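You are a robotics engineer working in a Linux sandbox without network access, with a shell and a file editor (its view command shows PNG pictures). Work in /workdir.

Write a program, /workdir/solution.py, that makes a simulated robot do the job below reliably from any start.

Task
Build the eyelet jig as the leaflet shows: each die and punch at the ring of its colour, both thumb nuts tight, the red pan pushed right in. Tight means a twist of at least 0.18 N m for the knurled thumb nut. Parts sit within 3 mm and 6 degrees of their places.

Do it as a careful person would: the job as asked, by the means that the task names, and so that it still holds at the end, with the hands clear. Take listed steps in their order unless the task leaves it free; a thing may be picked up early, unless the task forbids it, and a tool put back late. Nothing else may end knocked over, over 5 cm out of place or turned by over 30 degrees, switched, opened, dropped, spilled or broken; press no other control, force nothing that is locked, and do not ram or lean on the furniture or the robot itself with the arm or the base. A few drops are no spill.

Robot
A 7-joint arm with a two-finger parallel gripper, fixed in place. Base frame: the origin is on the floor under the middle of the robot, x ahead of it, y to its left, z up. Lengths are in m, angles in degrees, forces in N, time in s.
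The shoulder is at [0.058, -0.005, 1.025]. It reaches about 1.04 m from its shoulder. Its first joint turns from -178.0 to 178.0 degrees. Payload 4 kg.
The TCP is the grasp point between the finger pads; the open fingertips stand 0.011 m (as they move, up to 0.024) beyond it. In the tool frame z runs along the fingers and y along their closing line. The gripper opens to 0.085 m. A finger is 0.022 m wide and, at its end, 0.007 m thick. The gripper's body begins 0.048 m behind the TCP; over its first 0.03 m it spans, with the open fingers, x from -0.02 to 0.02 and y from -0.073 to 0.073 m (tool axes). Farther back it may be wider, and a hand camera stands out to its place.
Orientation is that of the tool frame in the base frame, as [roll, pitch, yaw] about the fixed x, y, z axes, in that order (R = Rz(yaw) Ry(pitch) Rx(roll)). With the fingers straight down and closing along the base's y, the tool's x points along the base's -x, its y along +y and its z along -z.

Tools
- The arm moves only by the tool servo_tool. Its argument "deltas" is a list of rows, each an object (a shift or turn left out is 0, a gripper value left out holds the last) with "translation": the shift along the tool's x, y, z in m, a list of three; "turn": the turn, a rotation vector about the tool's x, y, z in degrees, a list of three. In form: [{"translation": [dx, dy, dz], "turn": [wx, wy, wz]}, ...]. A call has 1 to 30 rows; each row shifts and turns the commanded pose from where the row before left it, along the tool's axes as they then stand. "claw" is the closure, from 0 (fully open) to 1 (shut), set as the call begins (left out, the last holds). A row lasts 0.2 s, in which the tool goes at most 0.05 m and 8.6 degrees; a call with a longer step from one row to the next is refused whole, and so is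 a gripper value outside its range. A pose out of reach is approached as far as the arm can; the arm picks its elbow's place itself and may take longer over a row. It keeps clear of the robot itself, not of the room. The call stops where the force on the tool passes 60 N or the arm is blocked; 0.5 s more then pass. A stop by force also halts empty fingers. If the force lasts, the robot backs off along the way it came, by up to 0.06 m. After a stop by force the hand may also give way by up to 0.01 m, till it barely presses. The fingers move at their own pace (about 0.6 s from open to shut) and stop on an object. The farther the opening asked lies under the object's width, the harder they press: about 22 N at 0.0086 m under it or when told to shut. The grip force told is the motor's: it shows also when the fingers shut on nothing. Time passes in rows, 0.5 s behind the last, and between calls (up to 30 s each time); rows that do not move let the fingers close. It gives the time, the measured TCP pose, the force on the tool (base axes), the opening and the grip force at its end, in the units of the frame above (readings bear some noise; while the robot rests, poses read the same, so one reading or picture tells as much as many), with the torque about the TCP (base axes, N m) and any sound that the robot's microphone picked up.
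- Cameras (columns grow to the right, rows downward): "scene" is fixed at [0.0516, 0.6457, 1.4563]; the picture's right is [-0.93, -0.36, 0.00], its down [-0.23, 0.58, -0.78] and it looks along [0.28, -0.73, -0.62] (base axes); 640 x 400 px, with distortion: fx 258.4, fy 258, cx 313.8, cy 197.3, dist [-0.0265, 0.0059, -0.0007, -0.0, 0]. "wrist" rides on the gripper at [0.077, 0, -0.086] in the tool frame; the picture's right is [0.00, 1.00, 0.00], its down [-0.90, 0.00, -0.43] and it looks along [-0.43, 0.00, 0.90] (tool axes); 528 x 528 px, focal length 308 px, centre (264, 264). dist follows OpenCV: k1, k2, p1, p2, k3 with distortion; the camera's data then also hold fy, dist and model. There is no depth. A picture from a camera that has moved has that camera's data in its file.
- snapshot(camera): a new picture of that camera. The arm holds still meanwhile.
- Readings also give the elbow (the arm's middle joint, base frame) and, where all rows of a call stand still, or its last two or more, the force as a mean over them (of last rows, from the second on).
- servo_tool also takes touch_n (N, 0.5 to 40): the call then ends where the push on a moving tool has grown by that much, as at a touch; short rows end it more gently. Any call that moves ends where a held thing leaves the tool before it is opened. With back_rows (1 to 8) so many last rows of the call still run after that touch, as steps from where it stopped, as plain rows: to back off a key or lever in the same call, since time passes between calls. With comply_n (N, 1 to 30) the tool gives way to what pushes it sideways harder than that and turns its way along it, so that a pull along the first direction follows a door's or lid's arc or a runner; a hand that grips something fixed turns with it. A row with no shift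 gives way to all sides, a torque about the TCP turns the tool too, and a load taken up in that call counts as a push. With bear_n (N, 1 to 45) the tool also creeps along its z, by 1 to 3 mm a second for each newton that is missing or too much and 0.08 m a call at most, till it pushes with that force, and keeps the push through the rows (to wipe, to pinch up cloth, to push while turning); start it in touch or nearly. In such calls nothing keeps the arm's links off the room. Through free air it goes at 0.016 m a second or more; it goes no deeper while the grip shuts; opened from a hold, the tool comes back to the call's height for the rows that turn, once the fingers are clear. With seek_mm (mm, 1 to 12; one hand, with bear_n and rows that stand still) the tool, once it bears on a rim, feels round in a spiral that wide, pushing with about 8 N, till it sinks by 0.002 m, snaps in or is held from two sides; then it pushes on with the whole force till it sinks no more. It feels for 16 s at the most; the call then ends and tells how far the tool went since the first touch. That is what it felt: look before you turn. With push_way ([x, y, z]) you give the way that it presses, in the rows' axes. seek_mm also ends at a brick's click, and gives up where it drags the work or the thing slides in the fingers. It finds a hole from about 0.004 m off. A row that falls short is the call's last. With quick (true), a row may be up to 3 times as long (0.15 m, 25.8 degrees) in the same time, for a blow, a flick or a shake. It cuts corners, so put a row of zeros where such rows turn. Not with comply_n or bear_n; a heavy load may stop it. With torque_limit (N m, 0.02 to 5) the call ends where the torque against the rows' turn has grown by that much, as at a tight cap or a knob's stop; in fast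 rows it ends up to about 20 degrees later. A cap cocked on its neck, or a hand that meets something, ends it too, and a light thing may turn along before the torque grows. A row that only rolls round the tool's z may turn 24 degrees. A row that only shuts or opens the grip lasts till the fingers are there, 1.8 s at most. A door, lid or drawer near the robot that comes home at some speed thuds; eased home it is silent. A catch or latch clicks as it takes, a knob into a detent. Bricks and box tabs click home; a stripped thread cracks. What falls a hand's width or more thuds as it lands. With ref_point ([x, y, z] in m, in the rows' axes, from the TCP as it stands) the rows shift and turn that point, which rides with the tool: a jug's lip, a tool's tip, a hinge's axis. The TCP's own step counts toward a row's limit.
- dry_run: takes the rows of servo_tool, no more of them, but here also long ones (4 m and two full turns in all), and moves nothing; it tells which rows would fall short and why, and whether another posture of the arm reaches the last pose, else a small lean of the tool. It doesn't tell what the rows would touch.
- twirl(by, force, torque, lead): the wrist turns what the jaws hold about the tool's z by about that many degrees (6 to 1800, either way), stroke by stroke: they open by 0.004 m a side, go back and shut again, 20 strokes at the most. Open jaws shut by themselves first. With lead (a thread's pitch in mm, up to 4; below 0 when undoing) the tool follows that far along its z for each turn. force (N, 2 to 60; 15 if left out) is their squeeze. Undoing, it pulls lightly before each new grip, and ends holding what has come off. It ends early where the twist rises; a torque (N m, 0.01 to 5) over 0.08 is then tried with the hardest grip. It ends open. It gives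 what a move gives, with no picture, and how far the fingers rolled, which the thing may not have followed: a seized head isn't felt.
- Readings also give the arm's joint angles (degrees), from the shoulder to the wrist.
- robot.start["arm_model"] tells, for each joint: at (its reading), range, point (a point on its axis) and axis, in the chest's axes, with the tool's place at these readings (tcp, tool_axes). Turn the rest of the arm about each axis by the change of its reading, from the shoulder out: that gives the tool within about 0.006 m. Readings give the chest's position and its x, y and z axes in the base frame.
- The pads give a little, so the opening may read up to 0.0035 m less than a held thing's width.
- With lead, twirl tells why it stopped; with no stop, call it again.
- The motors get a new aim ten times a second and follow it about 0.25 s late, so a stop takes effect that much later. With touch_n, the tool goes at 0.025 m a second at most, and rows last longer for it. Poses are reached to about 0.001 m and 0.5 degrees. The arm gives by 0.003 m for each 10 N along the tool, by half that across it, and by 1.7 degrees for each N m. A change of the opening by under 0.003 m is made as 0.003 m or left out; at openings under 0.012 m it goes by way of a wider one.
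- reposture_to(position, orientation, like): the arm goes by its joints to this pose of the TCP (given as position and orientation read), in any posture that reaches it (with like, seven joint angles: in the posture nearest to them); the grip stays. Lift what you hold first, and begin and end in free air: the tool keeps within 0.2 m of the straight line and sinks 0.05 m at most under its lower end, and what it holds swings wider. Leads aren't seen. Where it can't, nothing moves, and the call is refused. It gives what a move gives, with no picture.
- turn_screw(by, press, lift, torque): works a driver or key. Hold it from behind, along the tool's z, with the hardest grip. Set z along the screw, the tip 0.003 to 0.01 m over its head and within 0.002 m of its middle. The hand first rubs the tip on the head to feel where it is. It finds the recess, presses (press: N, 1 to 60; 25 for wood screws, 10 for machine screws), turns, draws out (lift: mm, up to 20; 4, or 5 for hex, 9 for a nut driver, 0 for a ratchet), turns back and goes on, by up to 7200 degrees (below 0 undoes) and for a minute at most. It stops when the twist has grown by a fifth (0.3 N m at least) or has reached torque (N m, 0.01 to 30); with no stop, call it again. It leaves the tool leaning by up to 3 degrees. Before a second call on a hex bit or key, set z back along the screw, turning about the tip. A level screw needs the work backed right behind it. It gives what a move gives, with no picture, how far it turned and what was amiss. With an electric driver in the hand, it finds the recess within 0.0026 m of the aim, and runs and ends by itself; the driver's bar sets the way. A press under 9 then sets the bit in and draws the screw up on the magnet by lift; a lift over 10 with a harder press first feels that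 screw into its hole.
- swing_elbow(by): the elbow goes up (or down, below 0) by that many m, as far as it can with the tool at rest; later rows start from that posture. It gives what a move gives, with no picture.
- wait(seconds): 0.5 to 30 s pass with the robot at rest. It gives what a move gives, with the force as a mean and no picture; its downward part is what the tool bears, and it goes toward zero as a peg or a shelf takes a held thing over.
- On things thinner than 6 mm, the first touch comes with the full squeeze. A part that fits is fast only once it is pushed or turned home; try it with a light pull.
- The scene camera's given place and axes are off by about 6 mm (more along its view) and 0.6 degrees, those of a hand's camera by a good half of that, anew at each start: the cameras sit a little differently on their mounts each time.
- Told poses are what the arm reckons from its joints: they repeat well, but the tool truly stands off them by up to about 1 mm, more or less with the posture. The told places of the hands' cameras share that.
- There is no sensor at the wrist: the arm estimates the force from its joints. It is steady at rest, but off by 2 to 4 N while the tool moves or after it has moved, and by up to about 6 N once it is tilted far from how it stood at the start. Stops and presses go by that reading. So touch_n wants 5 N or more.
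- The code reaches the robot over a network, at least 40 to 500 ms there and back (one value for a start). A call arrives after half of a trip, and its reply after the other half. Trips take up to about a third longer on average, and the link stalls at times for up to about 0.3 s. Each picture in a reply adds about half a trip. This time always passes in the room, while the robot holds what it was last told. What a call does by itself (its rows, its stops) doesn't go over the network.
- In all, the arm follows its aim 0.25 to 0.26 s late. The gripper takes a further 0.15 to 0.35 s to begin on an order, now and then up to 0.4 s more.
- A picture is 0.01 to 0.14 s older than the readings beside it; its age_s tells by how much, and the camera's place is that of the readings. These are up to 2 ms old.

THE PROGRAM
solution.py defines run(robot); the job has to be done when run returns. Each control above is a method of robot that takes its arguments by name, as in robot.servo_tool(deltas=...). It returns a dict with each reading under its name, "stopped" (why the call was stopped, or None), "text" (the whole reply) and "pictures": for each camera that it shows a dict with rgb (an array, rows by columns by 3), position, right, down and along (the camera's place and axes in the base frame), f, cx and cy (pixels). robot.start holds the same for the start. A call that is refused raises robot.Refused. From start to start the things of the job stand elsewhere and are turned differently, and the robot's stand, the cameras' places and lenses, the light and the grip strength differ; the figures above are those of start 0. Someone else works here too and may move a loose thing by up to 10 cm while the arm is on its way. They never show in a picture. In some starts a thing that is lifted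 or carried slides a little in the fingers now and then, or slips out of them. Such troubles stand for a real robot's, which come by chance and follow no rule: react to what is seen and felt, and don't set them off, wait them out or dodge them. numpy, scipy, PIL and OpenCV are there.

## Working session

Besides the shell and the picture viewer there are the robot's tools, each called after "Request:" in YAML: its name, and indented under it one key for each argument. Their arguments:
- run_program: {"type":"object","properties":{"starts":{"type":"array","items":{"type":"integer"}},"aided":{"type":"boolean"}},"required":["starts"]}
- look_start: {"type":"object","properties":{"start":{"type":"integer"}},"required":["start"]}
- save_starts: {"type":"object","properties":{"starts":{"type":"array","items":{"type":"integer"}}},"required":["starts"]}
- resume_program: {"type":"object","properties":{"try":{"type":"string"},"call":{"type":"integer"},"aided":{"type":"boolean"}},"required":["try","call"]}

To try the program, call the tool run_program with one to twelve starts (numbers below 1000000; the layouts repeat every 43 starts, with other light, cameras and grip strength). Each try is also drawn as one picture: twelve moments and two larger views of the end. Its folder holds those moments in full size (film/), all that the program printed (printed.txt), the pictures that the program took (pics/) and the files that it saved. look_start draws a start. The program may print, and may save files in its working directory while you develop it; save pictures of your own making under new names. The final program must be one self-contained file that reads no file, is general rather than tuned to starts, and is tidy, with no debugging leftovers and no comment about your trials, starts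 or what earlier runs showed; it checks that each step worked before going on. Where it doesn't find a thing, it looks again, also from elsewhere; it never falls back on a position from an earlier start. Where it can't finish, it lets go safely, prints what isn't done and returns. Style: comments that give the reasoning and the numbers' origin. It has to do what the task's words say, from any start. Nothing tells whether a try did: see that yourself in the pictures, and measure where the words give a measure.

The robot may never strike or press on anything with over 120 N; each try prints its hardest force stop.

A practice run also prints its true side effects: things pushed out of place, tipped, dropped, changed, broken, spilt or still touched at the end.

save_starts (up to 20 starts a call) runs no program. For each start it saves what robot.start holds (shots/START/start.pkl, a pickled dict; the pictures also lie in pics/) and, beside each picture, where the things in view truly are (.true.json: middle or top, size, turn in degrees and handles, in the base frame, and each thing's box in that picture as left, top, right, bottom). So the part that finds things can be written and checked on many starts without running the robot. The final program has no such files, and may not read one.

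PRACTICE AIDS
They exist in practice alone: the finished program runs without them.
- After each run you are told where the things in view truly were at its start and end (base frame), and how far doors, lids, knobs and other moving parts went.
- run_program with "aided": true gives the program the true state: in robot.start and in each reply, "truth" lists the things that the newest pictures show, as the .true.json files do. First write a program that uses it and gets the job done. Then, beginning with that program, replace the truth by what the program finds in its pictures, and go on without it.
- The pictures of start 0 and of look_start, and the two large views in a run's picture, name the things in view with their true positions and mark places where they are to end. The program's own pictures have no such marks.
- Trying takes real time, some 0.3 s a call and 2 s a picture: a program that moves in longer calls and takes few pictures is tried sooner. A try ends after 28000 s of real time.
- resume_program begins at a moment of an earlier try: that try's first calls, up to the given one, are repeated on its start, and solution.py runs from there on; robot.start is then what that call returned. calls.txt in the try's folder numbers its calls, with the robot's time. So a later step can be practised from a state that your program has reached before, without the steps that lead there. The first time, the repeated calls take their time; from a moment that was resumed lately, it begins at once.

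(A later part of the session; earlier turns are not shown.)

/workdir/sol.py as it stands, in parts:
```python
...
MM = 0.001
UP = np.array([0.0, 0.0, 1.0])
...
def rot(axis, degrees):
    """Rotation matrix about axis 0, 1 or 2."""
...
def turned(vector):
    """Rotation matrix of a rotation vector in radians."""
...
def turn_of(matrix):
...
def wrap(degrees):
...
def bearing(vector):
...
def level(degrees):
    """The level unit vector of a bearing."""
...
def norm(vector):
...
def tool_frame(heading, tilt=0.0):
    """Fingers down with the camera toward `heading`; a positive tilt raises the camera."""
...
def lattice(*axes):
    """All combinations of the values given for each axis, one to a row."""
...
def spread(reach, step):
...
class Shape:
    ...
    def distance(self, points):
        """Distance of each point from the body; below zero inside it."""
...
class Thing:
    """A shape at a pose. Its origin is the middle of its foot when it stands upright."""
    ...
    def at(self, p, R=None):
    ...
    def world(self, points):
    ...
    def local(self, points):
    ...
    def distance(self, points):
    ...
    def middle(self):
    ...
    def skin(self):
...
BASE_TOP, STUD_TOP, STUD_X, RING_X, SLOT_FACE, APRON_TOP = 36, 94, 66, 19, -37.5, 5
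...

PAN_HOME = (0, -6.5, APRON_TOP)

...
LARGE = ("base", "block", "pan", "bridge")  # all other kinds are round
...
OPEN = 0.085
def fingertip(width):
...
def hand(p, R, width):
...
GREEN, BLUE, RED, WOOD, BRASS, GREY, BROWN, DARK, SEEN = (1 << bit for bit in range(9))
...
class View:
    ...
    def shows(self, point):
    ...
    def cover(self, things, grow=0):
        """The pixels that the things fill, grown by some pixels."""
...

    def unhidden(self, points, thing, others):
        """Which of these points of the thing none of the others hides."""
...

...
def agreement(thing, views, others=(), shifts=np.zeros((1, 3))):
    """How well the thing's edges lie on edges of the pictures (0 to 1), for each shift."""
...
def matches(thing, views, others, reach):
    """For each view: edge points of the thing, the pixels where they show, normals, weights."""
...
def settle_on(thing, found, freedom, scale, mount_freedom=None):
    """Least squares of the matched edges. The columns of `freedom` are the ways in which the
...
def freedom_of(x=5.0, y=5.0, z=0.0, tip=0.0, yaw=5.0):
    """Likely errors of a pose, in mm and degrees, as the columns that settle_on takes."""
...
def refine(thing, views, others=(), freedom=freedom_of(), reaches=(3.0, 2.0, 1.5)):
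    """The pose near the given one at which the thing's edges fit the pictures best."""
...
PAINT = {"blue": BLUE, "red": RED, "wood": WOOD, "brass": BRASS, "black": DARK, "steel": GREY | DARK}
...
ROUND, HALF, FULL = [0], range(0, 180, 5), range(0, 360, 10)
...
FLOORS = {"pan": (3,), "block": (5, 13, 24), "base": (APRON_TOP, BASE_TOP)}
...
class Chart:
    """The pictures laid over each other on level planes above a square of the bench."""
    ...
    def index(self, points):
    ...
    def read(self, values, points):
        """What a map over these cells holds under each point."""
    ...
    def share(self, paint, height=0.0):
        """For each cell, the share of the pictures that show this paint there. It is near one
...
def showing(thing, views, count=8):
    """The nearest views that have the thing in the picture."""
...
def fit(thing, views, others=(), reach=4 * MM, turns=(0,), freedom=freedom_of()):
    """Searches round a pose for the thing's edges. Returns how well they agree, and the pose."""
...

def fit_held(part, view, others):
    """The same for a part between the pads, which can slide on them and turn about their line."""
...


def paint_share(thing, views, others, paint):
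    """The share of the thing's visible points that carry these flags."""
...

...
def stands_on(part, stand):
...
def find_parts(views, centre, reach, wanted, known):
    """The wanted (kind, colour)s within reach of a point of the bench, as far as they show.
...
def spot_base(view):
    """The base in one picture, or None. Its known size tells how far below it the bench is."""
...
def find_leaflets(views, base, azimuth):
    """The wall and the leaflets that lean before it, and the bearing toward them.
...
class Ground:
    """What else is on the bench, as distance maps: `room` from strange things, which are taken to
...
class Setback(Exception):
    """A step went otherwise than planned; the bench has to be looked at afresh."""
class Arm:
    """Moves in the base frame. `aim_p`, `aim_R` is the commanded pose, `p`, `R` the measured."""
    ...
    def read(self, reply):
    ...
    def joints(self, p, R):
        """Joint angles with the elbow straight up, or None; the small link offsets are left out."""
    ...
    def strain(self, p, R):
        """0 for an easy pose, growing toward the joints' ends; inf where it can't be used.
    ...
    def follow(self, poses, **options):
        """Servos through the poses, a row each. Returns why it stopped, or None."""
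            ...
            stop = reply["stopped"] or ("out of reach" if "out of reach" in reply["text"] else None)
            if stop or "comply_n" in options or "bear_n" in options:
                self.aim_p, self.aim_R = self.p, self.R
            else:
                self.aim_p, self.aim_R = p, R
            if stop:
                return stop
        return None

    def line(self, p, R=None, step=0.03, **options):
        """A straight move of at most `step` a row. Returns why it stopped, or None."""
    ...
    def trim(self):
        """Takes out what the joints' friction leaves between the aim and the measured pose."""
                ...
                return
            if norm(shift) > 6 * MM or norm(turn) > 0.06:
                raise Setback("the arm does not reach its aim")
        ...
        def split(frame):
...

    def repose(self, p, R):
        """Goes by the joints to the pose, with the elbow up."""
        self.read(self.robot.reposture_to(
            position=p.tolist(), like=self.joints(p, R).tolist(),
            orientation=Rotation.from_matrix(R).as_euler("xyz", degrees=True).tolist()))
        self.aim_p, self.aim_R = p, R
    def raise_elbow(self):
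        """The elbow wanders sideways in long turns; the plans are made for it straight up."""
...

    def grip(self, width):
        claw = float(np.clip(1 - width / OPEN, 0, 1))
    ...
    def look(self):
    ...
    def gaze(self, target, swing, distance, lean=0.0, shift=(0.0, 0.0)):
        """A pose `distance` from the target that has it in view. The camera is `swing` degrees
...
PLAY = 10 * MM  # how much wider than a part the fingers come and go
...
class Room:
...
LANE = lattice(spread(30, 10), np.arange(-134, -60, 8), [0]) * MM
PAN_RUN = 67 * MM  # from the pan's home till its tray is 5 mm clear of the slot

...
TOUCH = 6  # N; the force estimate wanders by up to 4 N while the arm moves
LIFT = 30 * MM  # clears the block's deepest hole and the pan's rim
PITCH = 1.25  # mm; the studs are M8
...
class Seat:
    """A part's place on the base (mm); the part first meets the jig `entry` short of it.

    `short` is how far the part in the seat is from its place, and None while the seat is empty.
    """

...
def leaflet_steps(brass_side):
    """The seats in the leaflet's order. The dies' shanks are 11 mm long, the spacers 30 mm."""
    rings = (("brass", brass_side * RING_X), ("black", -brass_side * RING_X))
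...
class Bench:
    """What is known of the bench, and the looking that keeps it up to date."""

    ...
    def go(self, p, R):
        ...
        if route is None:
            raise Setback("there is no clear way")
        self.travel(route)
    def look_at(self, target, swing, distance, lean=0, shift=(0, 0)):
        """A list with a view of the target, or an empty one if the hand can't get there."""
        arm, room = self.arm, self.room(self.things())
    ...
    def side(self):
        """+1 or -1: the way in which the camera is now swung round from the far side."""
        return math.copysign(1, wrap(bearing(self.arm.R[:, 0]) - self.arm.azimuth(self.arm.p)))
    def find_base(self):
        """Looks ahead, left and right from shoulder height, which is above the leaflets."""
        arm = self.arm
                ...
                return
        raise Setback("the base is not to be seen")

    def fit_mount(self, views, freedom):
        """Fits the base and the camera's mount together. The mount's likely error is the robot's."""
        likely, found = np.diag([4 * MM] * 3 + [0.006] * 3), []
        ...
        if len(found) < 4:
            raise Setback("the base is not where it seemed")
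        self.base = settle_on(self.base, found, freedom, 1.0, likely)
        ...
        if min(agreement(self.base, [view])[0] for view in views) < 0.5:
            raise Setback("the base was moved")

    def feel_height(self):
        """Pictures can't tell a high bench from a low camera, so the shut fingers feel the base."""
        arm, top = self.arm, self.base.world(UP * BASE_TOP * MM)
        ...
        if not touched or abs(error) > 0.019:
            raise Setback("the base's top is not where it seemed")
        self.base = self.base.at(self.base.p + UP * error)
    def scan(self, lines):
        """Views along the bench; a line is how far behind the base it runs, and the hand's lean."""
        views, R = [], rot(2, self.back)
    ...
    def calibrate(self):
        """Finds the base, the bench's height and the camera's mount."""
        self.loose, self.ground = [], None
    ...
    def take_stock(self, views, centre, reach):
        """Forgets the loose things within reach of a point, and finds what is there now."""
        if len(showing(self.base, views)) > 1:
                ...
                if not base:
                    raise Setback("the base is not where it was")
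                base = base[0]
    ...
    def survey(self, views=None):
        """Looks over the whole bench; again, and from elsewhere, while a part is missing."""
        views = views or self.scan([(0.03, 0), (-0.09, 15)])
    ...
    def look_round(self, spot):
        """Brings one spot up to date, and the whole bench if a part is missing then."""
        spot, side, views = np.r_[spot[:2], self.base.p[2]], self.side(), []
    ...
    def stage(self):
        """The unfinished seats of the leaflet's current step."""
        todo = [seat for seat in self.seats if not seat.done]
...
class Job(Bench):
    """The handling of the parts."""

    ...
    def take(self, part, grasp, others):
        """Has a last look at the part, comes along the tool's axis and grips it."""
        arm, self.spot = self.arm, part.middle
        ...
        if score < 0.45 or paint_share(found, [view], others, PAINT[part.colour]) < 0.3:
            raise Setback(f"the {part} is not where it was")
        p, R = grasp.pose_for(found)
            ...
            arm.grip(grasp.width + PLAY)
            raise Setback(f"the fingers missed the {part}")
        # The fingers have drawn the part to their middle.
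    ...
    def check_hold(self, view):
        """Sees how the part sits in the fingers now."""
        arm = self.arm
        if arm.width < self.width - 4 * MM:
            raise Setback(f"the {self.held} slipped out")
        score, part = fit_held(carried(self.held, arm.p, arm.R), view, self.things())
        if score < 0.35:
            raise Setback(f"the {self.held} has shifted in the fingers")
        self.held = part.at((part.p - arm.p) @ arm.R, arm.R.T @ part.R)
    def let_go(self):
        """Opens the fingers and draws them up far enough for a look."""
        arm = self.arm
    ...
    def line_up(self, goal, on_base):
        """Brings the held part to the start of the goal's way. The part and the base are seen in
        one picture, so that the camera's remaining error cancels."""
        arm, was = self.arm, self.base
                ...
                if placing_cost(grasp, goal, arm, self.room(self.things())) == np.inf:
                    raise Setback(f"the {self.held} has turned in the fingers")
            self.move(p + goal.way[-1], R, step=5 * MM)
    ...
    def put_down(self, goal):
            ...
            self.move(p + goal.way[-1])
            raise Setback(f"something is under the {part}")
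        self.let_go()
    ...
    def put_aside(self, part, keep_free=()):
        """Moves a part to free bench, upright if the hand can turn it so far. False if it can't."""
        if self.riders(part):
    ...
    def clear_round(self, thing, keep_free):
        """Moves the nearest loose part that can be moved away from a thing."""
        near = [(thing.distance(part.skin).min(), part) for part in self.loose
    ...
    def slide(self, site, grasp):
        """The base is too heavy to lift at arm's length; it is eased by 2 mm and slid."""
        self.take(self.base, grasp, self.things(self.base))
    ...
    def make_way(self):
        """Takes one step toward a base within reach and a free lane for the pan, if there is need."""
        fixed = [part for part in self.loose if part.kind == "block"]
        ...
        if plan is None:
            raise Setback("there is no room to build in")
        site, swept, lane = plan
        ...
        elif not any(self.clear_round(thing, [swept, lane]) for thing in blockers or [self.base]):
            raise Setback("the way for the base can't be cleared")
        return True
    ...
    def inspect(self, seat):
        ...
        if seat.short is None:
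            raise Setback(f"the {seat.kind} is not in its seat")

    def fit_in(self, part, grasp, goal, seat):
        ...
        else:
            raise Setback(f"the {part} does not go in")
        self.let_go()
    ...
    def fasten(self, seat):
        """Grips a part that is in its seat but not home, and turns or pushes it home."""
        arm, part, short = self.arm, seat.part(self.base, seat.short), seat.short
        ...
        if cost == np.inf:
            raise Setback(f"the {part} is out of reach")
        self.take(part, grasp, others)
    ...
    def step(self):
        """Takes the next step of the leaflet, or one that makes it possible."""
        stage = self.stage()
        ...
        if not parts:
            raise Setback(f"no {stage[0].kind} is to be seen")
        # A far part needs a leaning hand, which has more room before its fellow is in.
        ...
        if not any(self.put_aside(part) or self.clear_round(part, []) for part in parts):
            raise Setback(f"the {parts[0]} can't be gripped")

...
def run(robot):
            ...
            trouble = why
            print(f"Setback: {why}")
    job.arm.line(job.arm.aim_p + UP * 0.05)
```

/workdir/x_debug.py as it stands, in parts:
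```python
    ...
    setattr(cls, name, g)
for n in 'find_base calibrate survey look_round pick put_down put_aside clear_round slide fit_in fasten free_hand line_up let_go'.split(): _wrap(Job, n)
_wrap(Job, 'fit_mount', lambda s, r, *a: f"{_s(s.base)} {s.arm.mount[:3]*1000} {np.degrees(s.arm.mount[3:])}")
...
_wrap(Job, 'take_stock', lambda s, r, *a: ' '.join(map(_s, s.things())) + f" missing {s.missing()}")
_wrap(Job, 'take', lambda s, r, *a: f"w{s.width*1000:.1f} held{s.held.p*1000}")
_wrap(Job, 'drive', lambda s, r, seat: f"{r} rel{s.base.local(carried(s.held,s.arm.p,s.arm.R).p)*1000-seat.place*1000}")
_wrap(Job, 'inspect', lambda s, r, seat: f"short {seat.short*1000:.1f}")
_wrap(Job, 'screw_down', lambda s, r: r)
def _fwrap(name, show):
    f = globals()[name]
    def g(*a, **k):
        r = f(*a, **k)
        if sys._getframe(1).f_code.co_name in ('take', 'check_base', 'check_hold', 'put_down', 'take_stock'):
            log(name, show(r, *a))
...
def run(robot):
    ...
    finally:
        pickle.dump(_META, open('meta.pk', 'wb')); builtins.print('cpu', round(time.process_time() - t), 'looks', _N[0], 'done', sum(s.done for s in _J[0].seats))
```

```bash
cd /workdir && python3 - <<'EOF'
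import re
def sub(path, a, b, n=1):
    s = open(path).read()
    assert s.count(a) >= 1, (path, a)
    open(path, 'w').write(s.replace(a, b) if n == 0 else s.replace(a, b, n))
sub('src/b_kit.py', "PAN_HOME = (0, -6.5, APRON_TOP)", "PAN_HOME = (0, -4.3, APRON_TOP)  # against the back of its slot")
sub('src/f_plan.py', "PAN_RUN = 67 * MM", "PAN_RUN = 69 * MM")
# view: blank
sub('src/c_view.py', '''    def unhidden(self, points, thing, others):''', '''    def blank(self, thing):
        """Leaves out the pixels of a thing that rides with the hand."""
        covered = self.cover([thing], 8)
        self.clear[covered], self.flags[covered] = 0, 0

    def unhidden(self, points, thing, others):''')
# arm
sub('src/e_arm.py', '''            if stop or "comply_n" in options or "bear_n" in options:
                self.aim_p, self.aim_R = self.p, self.R
            else:
                self.aim_p, self.aim_R = p, R
            if stop:
                return stop
        return None
''', '''            self.aim_p, self.aim_R = (self.p, self.R) if stop else (p, R)
            if stop:
                return stop.split(";")[0]
        return None
''')
sub('src/e_arm.py', "if norm(shift) > 6 * MM or norm(turn) > 0.06:", "if norm(shift) > 10 * MM or norm(turn) > 0.08:")
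sub('src/e_arm.py', '''    def repose(self, p, R):
        """Goes by the joints to the pose, with the elbow up."""
        self.read(self.robot.reposture_to(
            position=p.tolist(), like=self.joints(p, R).tolist(),
''', '''    def repose(self, p, R, like=None):
        """Goes by the joints to the pose, with the elbow up unless a posture is given."""
        self.read(self.robot.reposture_to(
            position=p.tolist(), like=like or self.joints(p, R).tolist(),
''')
sub('src/e_arm.py', '''    def grip(self, width):''', '''    def seek(self, way):
        """Feels for a hole. The robot's aim is left unknown, so it is set on the hand again."""
        self.read(self.robot.servo_tool(deltas=[{}] * 3, bear_n=8, seek_mm=3,
                                        push_way=(way @ self.R).tolist()))
        self.repose(self.p, self.R, list(self.reply["joint angles"]))

    def twirl(self, by, torque, lead):
        """Turns what the fingers stand round. True if it took this twist."""
        stop = self.read(self.robot.twirl(by=by, torque=torque, lead=lead))["stopped"]
        self.aim_p, self.aim_R = self.p, self.R
        if stop and "twist" not in stop:
            raise Setback(stop)
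        return bool(stop)

    def grip(self, width):''')
s = open('src/d_find.py').read()
i, j = s.index('def fit_held'), s.index('def paint_share')
s = s[:i] + '''def fit_held(part, view, others, width):
    """The same for a part between the pads, where it can slide and turn about their line.

    One picture hardly shows a shift along the line of sight, so a part that is not where it was
    gripped is sought where its weight would take it.
    """
    x, y, z = view.tool_R.T
    shifting = np.c_[np.r_[x * 1.0, 0, 0, 0], np.r_[y * 0.5, 0, 0, 0], np.r_[z * 0.3, 0, 0, 0]] * MM
    steady = refine(part, [view], others, shifting)
    down, across = np.cross(y, np.cross(y, UP)), np.cross(y, UP)
    slides = lattice(np.arange(-2, 16), spread(3, 1)) * MM
    shifts = slides @ np.array([down, across])
    pivot = view.tool_p + z * (fingertip(width) - 6 * MM)
    turns = [turned(y * math.radians(pitch)) for pitch in spread(40, 4)]
    trials = [part.at(pivot + turn @ (part.p - pivot), turn @ part.R) for turn in turns]
    scores = np.array([agreement(trial, [view], others, shifts) for trial in trials])
    turn, shift = np.unravel_index((scores - 15 * np.abs(slides[:, 1])).argmax(), scores.shape)
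    slid = refine(trials[turn].at(trials[turn].p + shifts[shift]), [view], others, np.c_[
        np.r_[down * 2 * MM, 0, 0, 0], np.r_[across * 0.5 * MM, 0, 0, 0], shifting[:, 1],
        np.r_[0, 0, 0, y * math.radians(2)]])
    fits = [(agreement(found, [view], others)[0], found) for found in (steady, slid)]
    return fits[int(fits[1][0] > fits[0][0] + 0.08)]


''' + s[j:]
open('src/d_find.py', 'w').write(s)
EOF
git -C /workdir status >/dev/null 2>&1 || (cd /workdir && git init -q . 2>/dev/null; echo "git: $?")
cp src/g_job.py /tmp/g_job_old.py
cat > src/g_bench.py <<'EOF'


# ---------------------------------------------------------------------------
# Keeping track of the bench
# ---------------------------------------------------------------------------

TOUCH = 6  # N; the force estimate wanders by up to 4 N while the arm moves


class Seat:
    """A part's place on the base (mm); the part first meets the jig `entry` short of it.

    `short` is how far the part in the seat is from its place, and None while the seat is empty.
    """

    def __init__(self, kind, colour, place, entry):
        self.kind, self.colour = kind, colour
        self.place, self.entry = np.array(place) * MM, entry * MM
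        self.way = np.array([0.0, -1.0, 0.0]) if kind == "pan" else UP
        self.short, self.done = None, False

    def part(self, base, short=0.0):
        return Thing(self.kind, base.world(self.place + self.way * short), base.R, self.colour)

    def takes(self, part):
        return (part.kind, part.colour) == (self.kind, self.colour)

    def goals(self, base):
        if self.kind == "pan":
            return [pan_goal(base)]
        part = self.part(base)
        return [Goal(part.at(part.p, rot(2, turn) @ part.R), from_above(self.entry + 7 * MM))
                for turn in range(0, 360, 180 if self.kind == "bridge" else 15)]

    def measure(self, base, views, others, shorts=None):
        """The likeliest of these values of `short` by the pictures, or None if no part shows.
        A part has about 0.7 mm of play in its seat."""
        shorts = np.arange(-2 * MM, self.entry + 20 * MM, MM) if shorts is None else shorts
        play = lattice(*[spread(0.7 * MM, 0.7 * MM)] * 2, [0]) @ base.R.T
        play = play[np.abs(play @ base.R @ self.way) < 1e-6]
        scores = [agreement(self.part(base, short), views, others, play).max() for short in shorts]
        short = shorts[np.argmax(scores)]
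        paint = paint_share(self.part(base, short), views, others, PAINT[self.colour])
        there = max(scores) > 0.45 and paint > 0.3 and short < self.entry - 1.5 * MM
        return max(short, 0.0) if there else None


def leaflet_steps(brass_side):
    """The seats in the leaflet's order. The dies' shanks are 11 mm long, the spacers 30 mm."""
    rings = (("brass", brass_side * RING_X), ("black", -brass_side * RING_X))
    studs, bridge = (-STUD_X, STUD_X), BASE_TOP + 30
    return ([Seat("pan", "red", PAN_HOME, 64)]
            + [Seat("die", colour, (x, 0, BASE_TOP - 11), 11) for colour, x in rings]
            + [Seat("spacer", "steel", (x, 0, BASE_TOP), STUD_TOP - BASE_TOP) for x in studs]
            + [Seat("bridge", "steel", (0, 0, bridge), STUD_TOP - bridge)]
            + [Seat("nut", "steel", (x, 0, bridge + 16), STUD_TOP - bridge - 16) for x in studs]
            + [Seat("punch", colour, (x, 0, BASE_TOP + 10), 36) for colour, x in rings])


class Bench:
    """What is known of the bench, and the looking that keeps it up to date."""

    def __init__(self, arm):
        self.arm = arm
        self.base, self.ground, self.back = None, None, 0.0
        self.loose, self.walls, self.seats = [], [], leaflet_steps(-1)
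        self.held = None  # the part in the fingers, in the tool's frame

    @property
    def in_hand(self):
        """A list with the held part, or an empty one."""
        return [carried(self.held, self.arm.p, self.arm.R)] if self.held else []

    def seated(self, but=None):
        return [seat.part(self.base, seat.short) for seat in self.seats
                if seat.short is not None and seat is not but]

    def things(self, but=None):
        """All that stands on the bench, but for one thing or the part in one seat."""
        return [thing for thing in [self.base] + self.loose + self.seated(but) if thing is not but]

    def stage(self):
        """The unfinished seats of the leaflet's current step."""
        todo = [seat for seat in self.seats if not seat.done]
        return [seat for seat in todo if seat.kind == todo[0].kind]

    def missing(self):
        wanted = [(seat.kind, seat.colour) for seat in self.seats if seat.short is None]
        for part in self.loose + self.in_hand:
            if (part.kind, part.colour) in wanted:
                wanted.remove((part.kind, part.colour))
        return wanted

    def room(self, things):
        return Room(things, self.walls + [self.ground] * bool(self.ground), self.base.p[2])

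    def travel(self, route):
        stop = self.arm.follow(route)
        if stop:
            raise Setback(stop)
        self.arm.raise_elbow()

    def go(self, p, R):
        route = plan_route(self.arm, self.room(self.things()), (p, R), self.arm.width, self.held)
        if route is None:
            raise Setback("there is no clear way")
        self.travel(route)

    def look_at(self, target, swing, distance, lean=0, shift=(0, 0)):
        """A list with a view of the target, or an empty one if the hand can't get there."""
        arm, room = self.arm, self.room(self.things())
        for more in (0, 10, 20):
            pose = arm.gaze(target, swing, distance, lean + more, shift)
            if pose and room.gaps(hand(*pose, OPEN)).min() > AMPLE:
                route = plan_route(arm, room, pose, arm.width, self.held)
                if route is not None:
                    self.travel(route)
                    view = arm.look()
                    for part in self.in_hand:
                        view.blank(part)
                    return [view]
        return []

    def look_about(self, target, distance):
        """Views of the target from four sides."""
        side = self.side()
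        if not self.held:
            self.arm.grip(OPEN)
        return [view for swing, lean in ((125, 0), (45, 20), (-45, 0), (-125, 20))
                for view in self.look_at(target, side * swing, distance, lean)]

    def side(self):
        """+1 or -1: the way in which the camera is now swung round from the far side."""
        return math.copysign(1, wrap(bearing(self.arm.R[:, 0]) - self.arm.azimuth(self.arm.p)))

    def find_base(self):
        """Looks ahead, left and right from shoulder height, which is above the leaflets."""
        arm = self.arm
        height = arm.shoulder[2] + 0.055
        arm.line(np.r_[arm.aim_p[:2], max(arm.aim_p[2], height)])
        arm.grip(OPEN)
        for azimuth, radius in itertools.product((12, 45, -20), (0.5, 0.42)):
            R = rot(2, azimuth) @ rot(1, -8) @ tool_frame(self.side() * 90)
            arm.repose(np.r_[(arm.shoulder + level(azimuth) * radius)[:2], height], R)
            view = arm.look()
            self.base = spot_base(view)
            if self.base:
                self.walls, self.back = find_leaflets([view], self.base, arm.azimuth(self.base.p))
                return
        raise Setback("the base is not to be seen")

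    def fit_mount(self, views, freedom):
        """Fits the base and the camera's mount together. The mount's likely error is the robot's."""
        likely, found = np.diag([4 * MM] * 3 + [0.006] * 3), []
        for view in views:
            score, base = fit(self.base, [view], (), 9 * MM, spread(2, 1), freedom_of(z=5))
            found += matches(base, [view], (), 1.5) if score > 0.5 else []
        if len(found) < 4:
            raise Setback("the base is not where it seemed")
        self.base = settle_on(self.base, found, freedom, 1.0, likely)
        views = [match[0] for match in found]
        for reach in (3.0, 2.0, 1.5):
            found = matches(self.base, views, (), reach)
            self.base = settle_on(self.base, found, freedom, reach / 3, likely)
        if min(agreement(self.base, [view])[0] for view in views) < 0.5:
            raise Setback("the base was moved")

    def feel_height(self):
        """Pictures can't tell a high bench from a low camera, so the shut fingers feel the base."""
        arm, top = self.arm, self.base.world(UP * BASE_TOP * MM)
        outward = level(arm.azimuth(top))
        across = self.base.R[:, 1] * math.copysign(1, self.base.R[:, 1] @ outward)
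        p = top - across * 0.024 + UP * fingertip(0)
        poses = [(p, tool_frame(bearing(across) + turn, 0)) for turn in (90, -90, 0)]
        p, R = min(poses, key=lambda pose: arm.strain(*pose) + 0.1 * norm(pose[1] - arm.R))
        self.go(p + UP * 0.07, R)
        arm.grip(0)
        touched = arm.line(p + UP * 0.025) or arm.line(p - UP * 0.02, step=2 * MM, touch_n=TOUCH)
        error = arm.p[2] - p[2]
        arm.line(p + UP * 0.07)
        arm.grip(OPEN)
        if not touched or abs(error) > 0.019:
            raise Setback("the base's top is not where it seemed")
        self.base = self.base.at(self.base.p + UP * error)

    def scan(self, lines):
        """Views along the bench; a line is how far behind the base it runs, and the hand's lean."""
        views, R = [], rot(2, self.back)
        for behind, lean in lines:
            side = -self.side() if views else self.side()
            along = math.copysign(1, (self.arm.p - self.base.p) @ R[:, 1])
            # The parts lie within 0.3 m of the base, and the camera looks 0.1 m to one side.
            for aside in np.linspace(0.28, -0.28, 5) * along:
                views += self.look_at(self.base.p + R @ (behind, aside, 0), side * 90, 0.23, lean)
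        return views

    def calibrate(self):
        """Finds the base, the bench's height and the camera's mount."""
        self.loose, self.ground = [], None
        self.arm.mount[:] = 0
        self.find_base()
        top, side, views = self.base.world(UP * BASE_TOP * MM), self.side(), []
        # Views from four sides, with the base in different corners, tell the mount's six errors.
        for swing, shift in zip((135, 45, -45, -135), [(-0.03, 0.05), (0, -0.04)] * 2):
            views += self.look_at(top, side * swing, 0.14, shift=shift)
        self.fit_mount(views, freedom_of(z=8))
        self.feel_height()
        views += self.scan([(0.03, 0), (-0.09, 15)])
        self.fit_mount(showing(self.base, views, 12), freedom_of())
        chart = Chart(showing(self.base, views), top, 0.05, yaw=self.base.yaw)
        brass = chart.share(BRASS)
        self.seats = leaflet_steps(np.sign(brass.sum(1) @ np.sign(chart.steps)) or -1)
        return views

    def locate_base(self, views):
        score, base = fit(self.base, showing(self.base, views), self.loose + self.seated(),
                          8 * MM, spread(6, 2))
        if score < 0.55:
            found = find_parts(views, self.base.p, 0.2, [("base", "blue")], self.walls[1:])
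            if not found:
                raise Setback("the base is not where it was")
            base = found[0]
        self.base = base

    def take_stock(self, views, centre, reach):
        """Forgets the loose things within reach of a point, and finds what is there now."""
        if len(showing(self.base, views)) > 1:
            self.locate_base(views)
            for seat in self.stage():
                seat.short = seat.measure(self.base, showing(self.base, views), self.things(seat))
        self.loose = [part for part in self.loose if norm((part.middle - centre)[:2]) > reach
                      or len(showing(part, views)) < 3]
        wanted = self.missing() + [("block", "wood")] * all(part.kind != "block" for part in self.loose)
        self.loose += find_parts(views, centre, reach + 0.09, wanted, self.things() + self.walls[1:])

    def survey(self, views=None):
        """Looks over the whole bench; again, and from elsewhere, while a part is missing."""
        views = views or self.scan([(0.03, 0), (-0.09, 15)])
        for lines in ([], [(0.1, 25), (-0.16, 0)]):
            views += self.scan(lines)
            self.take_stock(views, self.base.p, 0.34)
            if not self.missing():
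                break
        self.walls, self.back = find_leaflets(views, self.base, self.back)
        self.ground = Ground(views, self.base.p, self.back, self.things() + self.walls[1:])

    def look_round(self, spot):
        """Brings one spot up to date, and the whole bench if a part is missing then."""
        spot = np.r_[spot[:2], self.base.p[2]]
        self.take_stock(self.look_about(spot, 0.2), spot, 0.08)
        if self.missing():
            self.survey()

    def check_base(self, view):
        others = self.things(self.base) + self.in_hand
        score, base = fit(self.base, [view], others, 2 * MM, ROUND, freedom_of(1.5, 1.5, yaw=0.5))
        if score < 0.4:
            raise Setback("the base is not where it was")
        self.base = base

    def confirm(self):
        """A last look at the finished jig. The pan and the punches are not clamped, so their
        seats are opened again if they are 3 mm out or more."""
        views = self.look_about(self.base.world(UP * BASE_TOP * MM), 0.2)
        self.locate_base(views)
        for seat in self.seats:
            if seat.kind in ("pan", "punch"):
                seat.short = seat.measure(self.base, views, self.things(seat))
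                seat.done = seat.short is not None and seat.short < 2.5 * MM
        return not self.stage()
EOF
rm src/g_job.py
cat > src/h_job.py <<'EOF'


# ---------------------------------------------------------------------------
# The job
# ---------------------------------------------------------------------------

LIFT = 30 * MM  # clears the block's deepest hole and the pan's rim
PITCH = 1.25  # mm; the studs are M8
TIGHT = 0.2  # N m; the task's 0.18 and a tenth more
TIGHTEST = 0.35  # N m; more than the pads can put on the knurl


class Job(Bench):
    """The handling of the parts."""

    def __init__(self, arm):
        super().__init__(arm)
        self.spot = None  # where the hand is at work
        self.width = None  # the opening on the held part
        self.origin = None  # where the held part was taken

    def move(self, p, R=None, **options):
        stop = self.arm.line(p, R, **options)
        if stop:
            raise Setback(stop)

    def lost(self):
        """Whether the fingers have shut further than the held part lets them."""
        return self.arm.width < self.width - 4 * MM

    def take(self, part, grasp, others):
        """Has a last look at the part, comes along the tool's axis and grips it."""
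        arm, self.spot = self.arm, part.middle
        self.go(grasp.p - grasp.R[:, 2] * HOVER, grasp.R)
        arm.grip(grasp.width + PLAY)
        view = arm.look()
        spun = carried(grasp.held, grasp.p, grasp.R)
        upright = part.kind not in LARGE and abs(part.R[2, 2]) > 0.99
        score, found = fit(spun, [view], others, 4 * MM, ROUND if upright else spread(4, 2),
                           freedom_of(3, 3, yaw=0 if upright else 3))
        if score < 0.45 or paint_share(found, [view], others, PAINT[part.colour]) < 0.3:
            raise Setback(f"the {part} is not where it was")
        p, R = grasp.pose_for(found)
        self.move(p - R[:, 2] * HOVER * 0.7, R)
        arm.trim()
        self.move(p, step=4 * MM, touch_n=TOUCH + 2)
        arm.trim()
        self.width = arm.grip(0)
        # The pads give by up to 3.5 mm.
        if not -4 * MM < self.width - grasp.width < 2.5 * MM:
            arm.grip(grasp.width + PLAY)
            raise Setback(f"the fingers missed the {part}")
        # The fingers have drawn the part to their middle.
        held = found.at((found.p - arm.p) @ arm.R, grasp.held.R)
        self.held = held.at(np.r_[held.p[0], grasp.held.p[1], held.p[2]])

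    def pick(self, part, grasp):
        self.take(part, grasp, self.things(part))
        self.loose.remove(part)
        self.origin = Goal(self.in_hand[0], from_above(LIFT))
        self.move(self.arm.aim_p + UP * LIFT, step=8 * MM)

    def check_hold(self, view):
        """Sees how the part sits in the fingers now."""
        arm = self.arm
        if self.lost():
            raise Setback(f"the {self.held} slipped out")
        score, part = fit_held(self.in_hand[0], view, self.things(), self.width)
        if score < 0.35:
            raise Setback(f"the {self.held} has shifted in the fingers")
        self.held = part.at((part.p - arm.p) @ arm.R, arm.R.T @ part.R)

    def let_go(self):
        """Opens the fingers and draws them up far enough for a look."""
        arm = self.arm
        arm.grip(min(self.width + PLAY, OPEN))
        self.held = None
        self.move(arm.aim_p + UP * 0.04, step=0.01)
        if arm.strain(arm.aim_p + UP * 0.015, arm.aim_R) < np.inf:
            self.move(arm.aim_p + UP * 0.015)

    def line_up(self, goal, on_base):
        """Brings the held part to the start of the goal's way. The part and the base are seen in
        one picture, so that the camera's remaining error cancels."""
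        arm, was = self.arm, self.base
        self.spot = goal.part.middle
        p, R = pose_for(self.held, goal.part)
        self.go(p + goal.way[-1], R)
        for _ in range(3):
            view = arm.look()
            self.check_hold(view)
            part = goal.part
            if on_base:
                self.check_base(view)
                part = part.at(self.base.world(was.local(part.p)), self.base.R @ was.R.T @ part.R)
            p, R = pose_for(self.held, part)
            shift, turn = norm(p + goal.way[-1] - arm.p), norm(turn_of(R @ arm.R.T))
            if turn > 0.05:
                grasp = Grasp(carried(self.held, p, R), p, R, self.width, 0)
                if placing_cost(grasp, goal, arm, self.room(self.things())) == np.inf:
                    raise Setback(f"the {self.held} has turned in the fingers")
            self.move(p + goal.way[-1], R, step=5 * MM)
            arm.trim()
            if shift < 2.5 * MM and turn < 0.03:
                break
        return p

    def put_down(self, goal):
        arm, drop = self.arm, goal.part.skin[:, 2].min() - self.base.p[2]
        p = self.line_up(goal, on_base=False)
        arm.line(p - UP * 3 * MM * (drop < MM), step=2 * MM, touch_n=TOUCH)
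        part = self.in_hand[0]
        if arm.p[2] > p[2] + 5 * MM:
            self.move(p + goal.way[-1])
            raise Setback(f"something is under the {part}")
        self.let_go()
        part = part.at(np.r_[part.p[:2], goal.part.p[2] - drop], goal.part.R)
        score, found = fit(part, [arm.look()], self.things(),
                           freedom=freedom_of(yaw=3 * (part.kind in LARGE)))
        self.loose.append(found)
        if goal.part.tilt > 1 or score < 0.55:
            self.look_round(found.middle)

    def spots_for(self, part, tilts, keep_free=(), drop=0.0):
        taken = [thing.skin for thing in self.things(part)] + [self.base.world(FOOTPRINT)]
        if self.seats[0].short is None:
            taken.append(self.base.world(LANE))
        return resting_goals(part, tilts, drop, self.ground, np.vstack([*taken, *keep_free]), self.arm)

    def riders(self, part):
        return [other for other in self.loose
                if part.kind in FLOORS and other is not part and stands_on(other, part)]

    def put_aside(self, part, keep_free=()):
        """Moves a part to free bench, upright if the hand can turn it so far. False if it can't."""
        if self.riders(part):
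            return self.put_aside(self.riders(part)[0], keep_free)
        # A die on its head takes two turns; it falls on to its side from 125 degrees and less.
        for tilt, drop in ((105, 1.5), (105, 4), (180, 0)) if part.tilt > 135 else ((0, 0),):
            goals = self.spots_for(part, [tilt], keep_free, drop * MM)
            plan = plan_transfer(part, goals, self.arm, self.room(self.things(part)), LIFT)
            if plan:
                self.pick(part, plan[0])
                self.put_down(plan[1])
                return True
        return False

    def clear_round(self, thing, keep_free):
        """Moves the nearest loose part that can be moved away from a thing."""
        near = [(thing.distance(part.skin).min(), part) for part in self.loose
                if part is not thing and part.kind != "block"]
        keep_free = keep_free + [thing.middle + lattice(*[spread(0.06, 0.01)] * 2, [0])]
        return any(gap < 0.07 and self.put_aside(part, keep_free)
                   for gap, part in sorted(near, key=lambda pair: pair[0]))

    def slide(self, site, grasp):
        """The base is too heavy to lift at arm's length; it is eased by 2 mm and slid."""
        self.take(self.base, grasp, self.things(self.base))
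        poses = [pose_for(self.held, stop) for stop in sliding(self.in_hand[0], site)]
        stop = self.arm.follow([(p + UP * 2 * MM, R) for p, R in poses] + poses[-1:])
        now = self.in_hand[0]
        self.base = now.at(np.r_[now.p[:2], self.base.p[2]], rot(2, now.yaw))
        self.spot = self.base.p
        self.let_go()
        if stop:
            raise Setback(stop)
        self.look_round(self.base.p)

    def make_way(self):
        """Takes one step toward a base within reach and a free lane for the pan, if there is need."""
        fixed = [part for part in self.loose if part.kind == "block"]
        parts = [part for part in self.loose if part.kind != "block"]
        plan = plan_site(self.base, self.seats[0].short is None, fixed, parts, self.ground,
                         self.arm, self.room(fixed))
        if plan is None:
            raise Setback("there is no room to build in")
        site, swept, lane = plan
        blockers = [part for part in parts if in_the_way(part, swept)
                    or (part.kind != "pan" and in_the_way(part, lane))]
        if not blockers and not len(swept):
            return False
        if any(self.put_aside(part, [swept, lane]) for part in blockers):
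            return True
        grasp = not blockers and plan_slide(self.base, site, self.arm,
                                            self.room(self.things(self.base)))
        if grasp:
            self.slide(site, grasp)
        elif not any(self.clear_round(thing, [swept, lane]) for thing in blockers or [self.base]):
            raise Setback("the way for the base can't be cleared")
        return True

    def to_go(self, seat):
        """How far the held part is short of its place, by the arm's reckoning."""
        return (self.in_hand[0].p - seat.part(self.base).p) @ self.base.R @ seat.way

    def drive(self, seat):
        """Pushes the held part in till it bears, feeling for the hole where it meets a rim.
        True if it bears where it should."""
        arm, way = self.arm, self.base.R @ seat.way
        # A nut stops on the thread's start, 7.3 mm short; the stud's tip is 4.7 mm higher.
        near, before = (10 if seat.kind == "nut" else 3.5) * MM, np.inf
        while True:
            touched = arm.line(arm.aim_p - way * (self.to_go(seat) + 4 * MM), step=2.5 * MM,
                               touch_n=TOUCH)
            if self.lost():
                raise Setback(f"the {self.held} slipped out")
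            if not touched or not near < self.to_go(seat) < before - 1.5 * MM:
                return bool(touched) and self.to_go(seat) < near
            before = self.to_go(seat)
            arm.seek(-way)
            # The arm gives by 2.5 mm under the push.
            self.move(arm.aim_p + way * 3 * MM)

    def inspect(self, seat, short):
        """Lets go, and sees that the part stays where the arm felt it."""
        self.let_go()
        view, seat.short = self.arm.look(), short
        self.check_base(view)
        if seat.measure(self.base, [view], self.things(seat), [short]) is None:
            raise Setback(f"the {seat.kind} is not in its seat")

    def fit_in(self, part, grasp, goal, seat):
        self.pick(part, grasp)
        for _ in range(3):
            p = self.line_up(goal, on_base=True)
            if seat.kind == "pan":
                self.move(p + goal.way[-2], step=8 * MM, touch_n=TOUCH)
                self.arm.trim()
            if self.drive(seat):
                self.inspect(seat, self.to_go(seat) if seat.kind == "nut" else 0.0)
                seat.done = seat.kind != "nut"
                return
            for shift in goal.way[-2:]:
                self.move(p + shift, step=8 * MM)
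        raise Setback(f"the {part} does not go in")

    def fasten(self, seat):
        """Grips a part that is in its seat but not home, and turns or pushes it home."""
        arm, part, others = self.arm, seat.part(self.base, seat.short), self.things(seat)
        room = self.room(others)
        costs = [(grasp.cost + taking_cost(grasp, arm, room, 0) + norm(grasp.R - arm.R) / 4, grasp)
                 for grasp in grasps(part, arm, part.p[2], [0])]
        cost, grasp = min(costs, key=lambda pair: pair[0], default=(np.inf, None))
        if cost == np.inf:
            raise Setback(f"the {part} is out of reach")
        self.take(part, grasp, others)
        try:
            home = self.screw_down(seat) if seat.kind == "nut" else self.drive(seat)
        except Setback:
            home = False
        if not home:
            self.let_go()
            raise Setback(f"the {part} does not go home")
        self.inspect(seat, 0.0)
        seat.done = True

    def screw_down(self, seat):
        """Runs the nut down. True if it took the twist, and did so on the bridge."""
        for _ in range(6):
            # The hand follows the thread down to 0.7 mm past the reckoned end, and no further.
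            turns = (self.to_go(seat) / MM + 0.7) / PITCH
            by, lead = (min(turns * 360, 1080), PITCH) if turns > 0.25 else (360, 0)
            if self.arm.twirl(by, TIGHT, lead):
                self.arm.twirl(45, TIGHTEST, 0)
                return self.to_go(seat) < 2.5 * MM
        return False

    def step(self):
        """Takes the next step of the leaflet, or one that makes it possible."""
        stage = self.stage()
        for seat in stage:
            if seat.short is not None:
                return self.fasten(seat)
        if self.make_way():
            return
        parts = [part for part in self.loose if any(seat.takes(part) for seat in stage)]
        if not parts:
            raise Setback(f"no {stage[0].kind} is to be seen")
        # A far part needs a leaning hand, which has more room before its fellow is in.
        parts.sort(key=lambda part: -norm(part.p - self.arm.shoulder))
        for part, seat in itertools.product(parts, stage):
            if seat.takes(part) and not self.riders(part):
                plan = plan_transfer(part, seat.goals(self.base), self.arm,
                                     self.room(self.things(part)), LIFT)
                if plan:
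                    return self.fit_in(part, *plan, seat)
        if not any(self.put_aside(part) or self.clear_round(part, []) for part in parts):
            raise Setback(f"the {parts[0]} can't be gripped")

    def back_off(self):
        """Gets the hand clear of the parts, and sees whether it still holds one."""
        arm = self.arm
        if self.held:
            arm.grip(0)
            if self.lost():
                self.held, self.spot = None, arm.p
        if arm.aim_p[2] - self.base.p[2] < 0.15:
            arm.line(arm.aim_p - arm.aim_R[:, 2] * 0.04, step=8 * MM)

    def set_down(self):
        """Sets the held part on free bench any way up, by touch, as its hold may be in doubt."""
        arm, part = self.arm, self.in_hand[0]
        grasp, room = Grasp(part, arm.p, arm.R, self.width, 0), self.room(self.things())
        goals = (goal for tilts in ([0], [90, -90], [180])
                 for goal in self.spots_for(part, tilts, drop=MM * (tilts != [0]))
                 if placing_cost(grasp, goal, arm, room) < np.inf)
        goal = next(goals, self.origin)
        p, R = pose_for(self.held, goal.part)
        self.spot = goal.part.middle
        self.go(p + UP * LIFT, R)
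        arm.line(p - UP * 2 * MM, step=2 * MM, touch_n=TOUCH)
        self.loose += self.in_hand
        self.let_go()

    def recover(self):
        self.back_off()
        self.look_round(self.spot)
        if self.held:
            self.set_down()
            self.look_round(self.spot)


def run(robot):
    job = Job(Arm(robot))
    trouble, setbacks = False, 0
    # Ten seats take some twenty rounds with all the clearing and turning that may be needed.
    for _ in range(80):
        try:
            if job.ground is None:
                job.survey(job.calibrate())
                job.spot = job.base.p
            elif trouble:
                job.recover()
            elif job.stage():
                todo = job.stage()
                job.step()
                setbacks *= todo == job.stage()
            elif job.confirm():
                print("The jig is built.")
                return
            trouble = False
        except (Setback, robot.Refused) as why:
            print(f"Setback: {why}")
            trouble, setbacks = True, setbacks + 1
            if setbacks > 8:
                break
    try:
        if job.held:
            job.back_off()
        if job.held:
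            job.set_down()
    except (Setback, robot.Refused) as why:
        print(f"Setback: {why}")
    job.arm.line(job.arm.aim_p + UP * 0.08)
    print("Not done:", ", ".join(f"{seat.colour} {seat.kind}" for seat in job.seats if not seat.done))
EOF
python3 - <<'EOF'
s = open('/workdir/x_debug.py').read()
s = s.replace("fit_in fasten free_hand line_up let_go'", "fit_in fasten recover set_down line_up let_go'")
s = s.replace("""_wrap(Job, 'inspect', lambda s, r, seat: f"short {seat.short*1000:.1f}")
_wrap(Job, 'screw_down', lambda s, r: r)
""", """_wrap(Job, 'inspect')
_wrap(Job, 'screw_down', lambda s, r, seat: f"{r} {s.to_go(seat)*1000:.1f}")
_wrap(Job, 'confirm', lambda s, r: r)
_wrap(Job, 'survey', lambda s, r, *a: _s(s.seats[1]))
_measure = Seat.measure
def measure(self, base, views, others, shorts=None):
    r = _measure(self, base, views, others, shorts); part = self.part(base, r or 0)
    log('measure', _s(self), None if r is None else round(r * 1000, 1), f"a{agreement(part, views, others)[0]:.2f} p{paint_share(part, views, others, PAINT[self.colour]):.2f}")
    return r
Seat.measure = measure
""").replace("'find_base calibrate survey look_round", "'find_base calibrate look_round")
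s = s.replace("('take', 'check_base', 'check_hold', 'put_down', 'take_stock')", "('take', 'check_base', 'check_hold', 'put_down', 'locate_base')")
s = s.replace("""f"w{s.width*1000:.1f} held{s.held.p*1000}")""", """f"w{s.width*1000:.1f} f{s.arm.reply['grip_force']} held{s.held.p*1000}")""")
s = s.replace("'looks', _N[0],", "'t', _J[0].arm.reply['time_s'], 'looks', _N[0],")
open('/workdir/x_debug.py', 'w').write(s)
EOF
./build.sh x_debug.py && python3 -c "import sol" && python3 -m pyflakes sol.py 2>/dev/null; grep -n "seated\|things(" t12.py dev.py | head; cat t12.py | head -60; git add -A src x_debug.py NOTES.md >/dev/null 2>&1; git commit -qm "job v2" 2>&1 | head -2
```

```text
git: 127
t12.py:10:    j.ground=Ground(V,j.base.p,j.back,j.things()+j.walls[1:])
t12.py:21:        j.go(g.p-g.R[:,2]*HOVER,g.R); room=j.room(j.things(part)); j.loose.remove(part); j.held=g.held; a.width=j.width=g.width
t12.py:26:        log[-1]+=f" -> {desc(j,j.g,p,R)} gap{j.room(j.things()).gaps(hand(p,R,a.width))[1:].min()*1000:.0f}"
# offline dry run of the decision logic on the datasets
from dev import *
import sys,time,sol,re
class FR:
    def __init__(s,st): s.start=st
def fake(D):
    F=pickle.load(open(D+'/found.pk','rb')); V,th,z,T=scene(D)
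    st=pickle.load(open('shots/%d/start.pkl'%(int(D.split('start')[1])%43),'rb'))
    j=Job(Arm(FR(st))); j.base=F['things'][0]; j.loose=F['things'][1:]; j.walls=F['L']; j.back=F['back']
    j.ground=Ground(V,j.base.p,j.back,j.things()+j.walls[1:])
    j.arm.aim_p=j.arm.p=j.base.p+[-.1,0,.25]; j.arm.aim_R=j.arm.R=tool_frame(90)
    return j
def desc(j,g,p,R):
    a=j.arm; return f"h{wrap(bearing(R[:,0])-a.azimuth(p)):.0f} t{np.degrees(np.arcsin(R[2,0])):.0f} r{norm((p-a.shoulder)[:2]):.2f} s{a.strain(p,R):.1f}"
def patch(j,log):
    a=j.arm
    def travel(route):
        if route: a.aim_p,a.aim_R=a.p,a.R=route[-1]
    j.travel=travel
    def pick(part,g):
        j.go(g.p-g.R[:,2]*HOVER,g.R); room=j.room(j.things(part)); j.loose.remove(part); j.held=g.held; a.width=j.width=g.width
        a.aim_p=a.p=g.p+UP*LIFT; j.g=g
        log.append(f"  {str(part):12s}{part.tilt:4.0f} {desc(j,g,g.p,g.R)} c{g.cost:.1f} gap{room.gaps(hand(g.p,g.R,g.width+PLAY))[1:].min()*1000:.0f}")
    def carry(goal):
        p,R=j.g.pose_for(goal.part); j.go(p+goal.way[-1],R); j.held=None; a.aim_p=a.p=p+UP*.055; a.width=j.g.width+PLAY
        log[-1]+=f" -> {desc(j,j.g,p,R)} gap{j.room(j.things()).gaps(hand(p,R,a.width))[1:].min()*1000:.0f}"
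    def put_down(goal): carry(goal); g=goal.part; m=at_rest(g.kind,g.colour,68); Rz=rot(2,g.yaw); j.loose.append(g if abs(g.tilt-105)>1 else m.at(np.r_[g.middle[:2],j.base.p[2]]+Rz@m.p,Rz@m.R)); log[-1]+=f" ASIDE tilt{goal.part.tilt:.0f} c{goal.cost:.1f}"
    def fit_in(part,g,goal,seat): pick(part,g); carry(goal); seat.short=0; seat.done=True
    def slide(site,g):
        j.go(g.p-g.R[:,2]*HOVER,g.R); log.append(f"  SLIDE {(site.p-j.base.p)[:2]*1000} {wrap(site.yaw-j.base.yaw):.0f} c{g.cost:.1f}"); j.base=site
        p,R=g.pose_for(site); a.aim_p=a.p=p+UP*.055; a.aim_R=a.R=R
    j.pick,j.put_down,j.fit_in,j.slide=pick,put_down,fit_in,slide
if __name__=='__main__':
  for D in dataset()[int(sys.argv[1]):int(sys.argv[2])]:
    j=fake(D); log=[]; patch(j,log); t0=time.time()
    try:
        for k in range(25):
            if not j.stage(): break
            t=time.time(); j.step(); log[-1]+=f" {time.time()-t:.0f}s"
    except Setback as e: log.append(f'  SETBACK {e}')
    print(D,int(D.split('start')[1])%43,len(j.loose),round(time.time()-t0)); print('\n'.join(l for l in log if len(sys.argv)>3 or 'ASIDE' in l or 'SL' in l or 'SETB' in l),flush=True)
bash: line 825: git: command not found
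```

```bash
cd /workdir && mkdir -p bak && cp -r src bak/src_a
```

```text
(no output)
```

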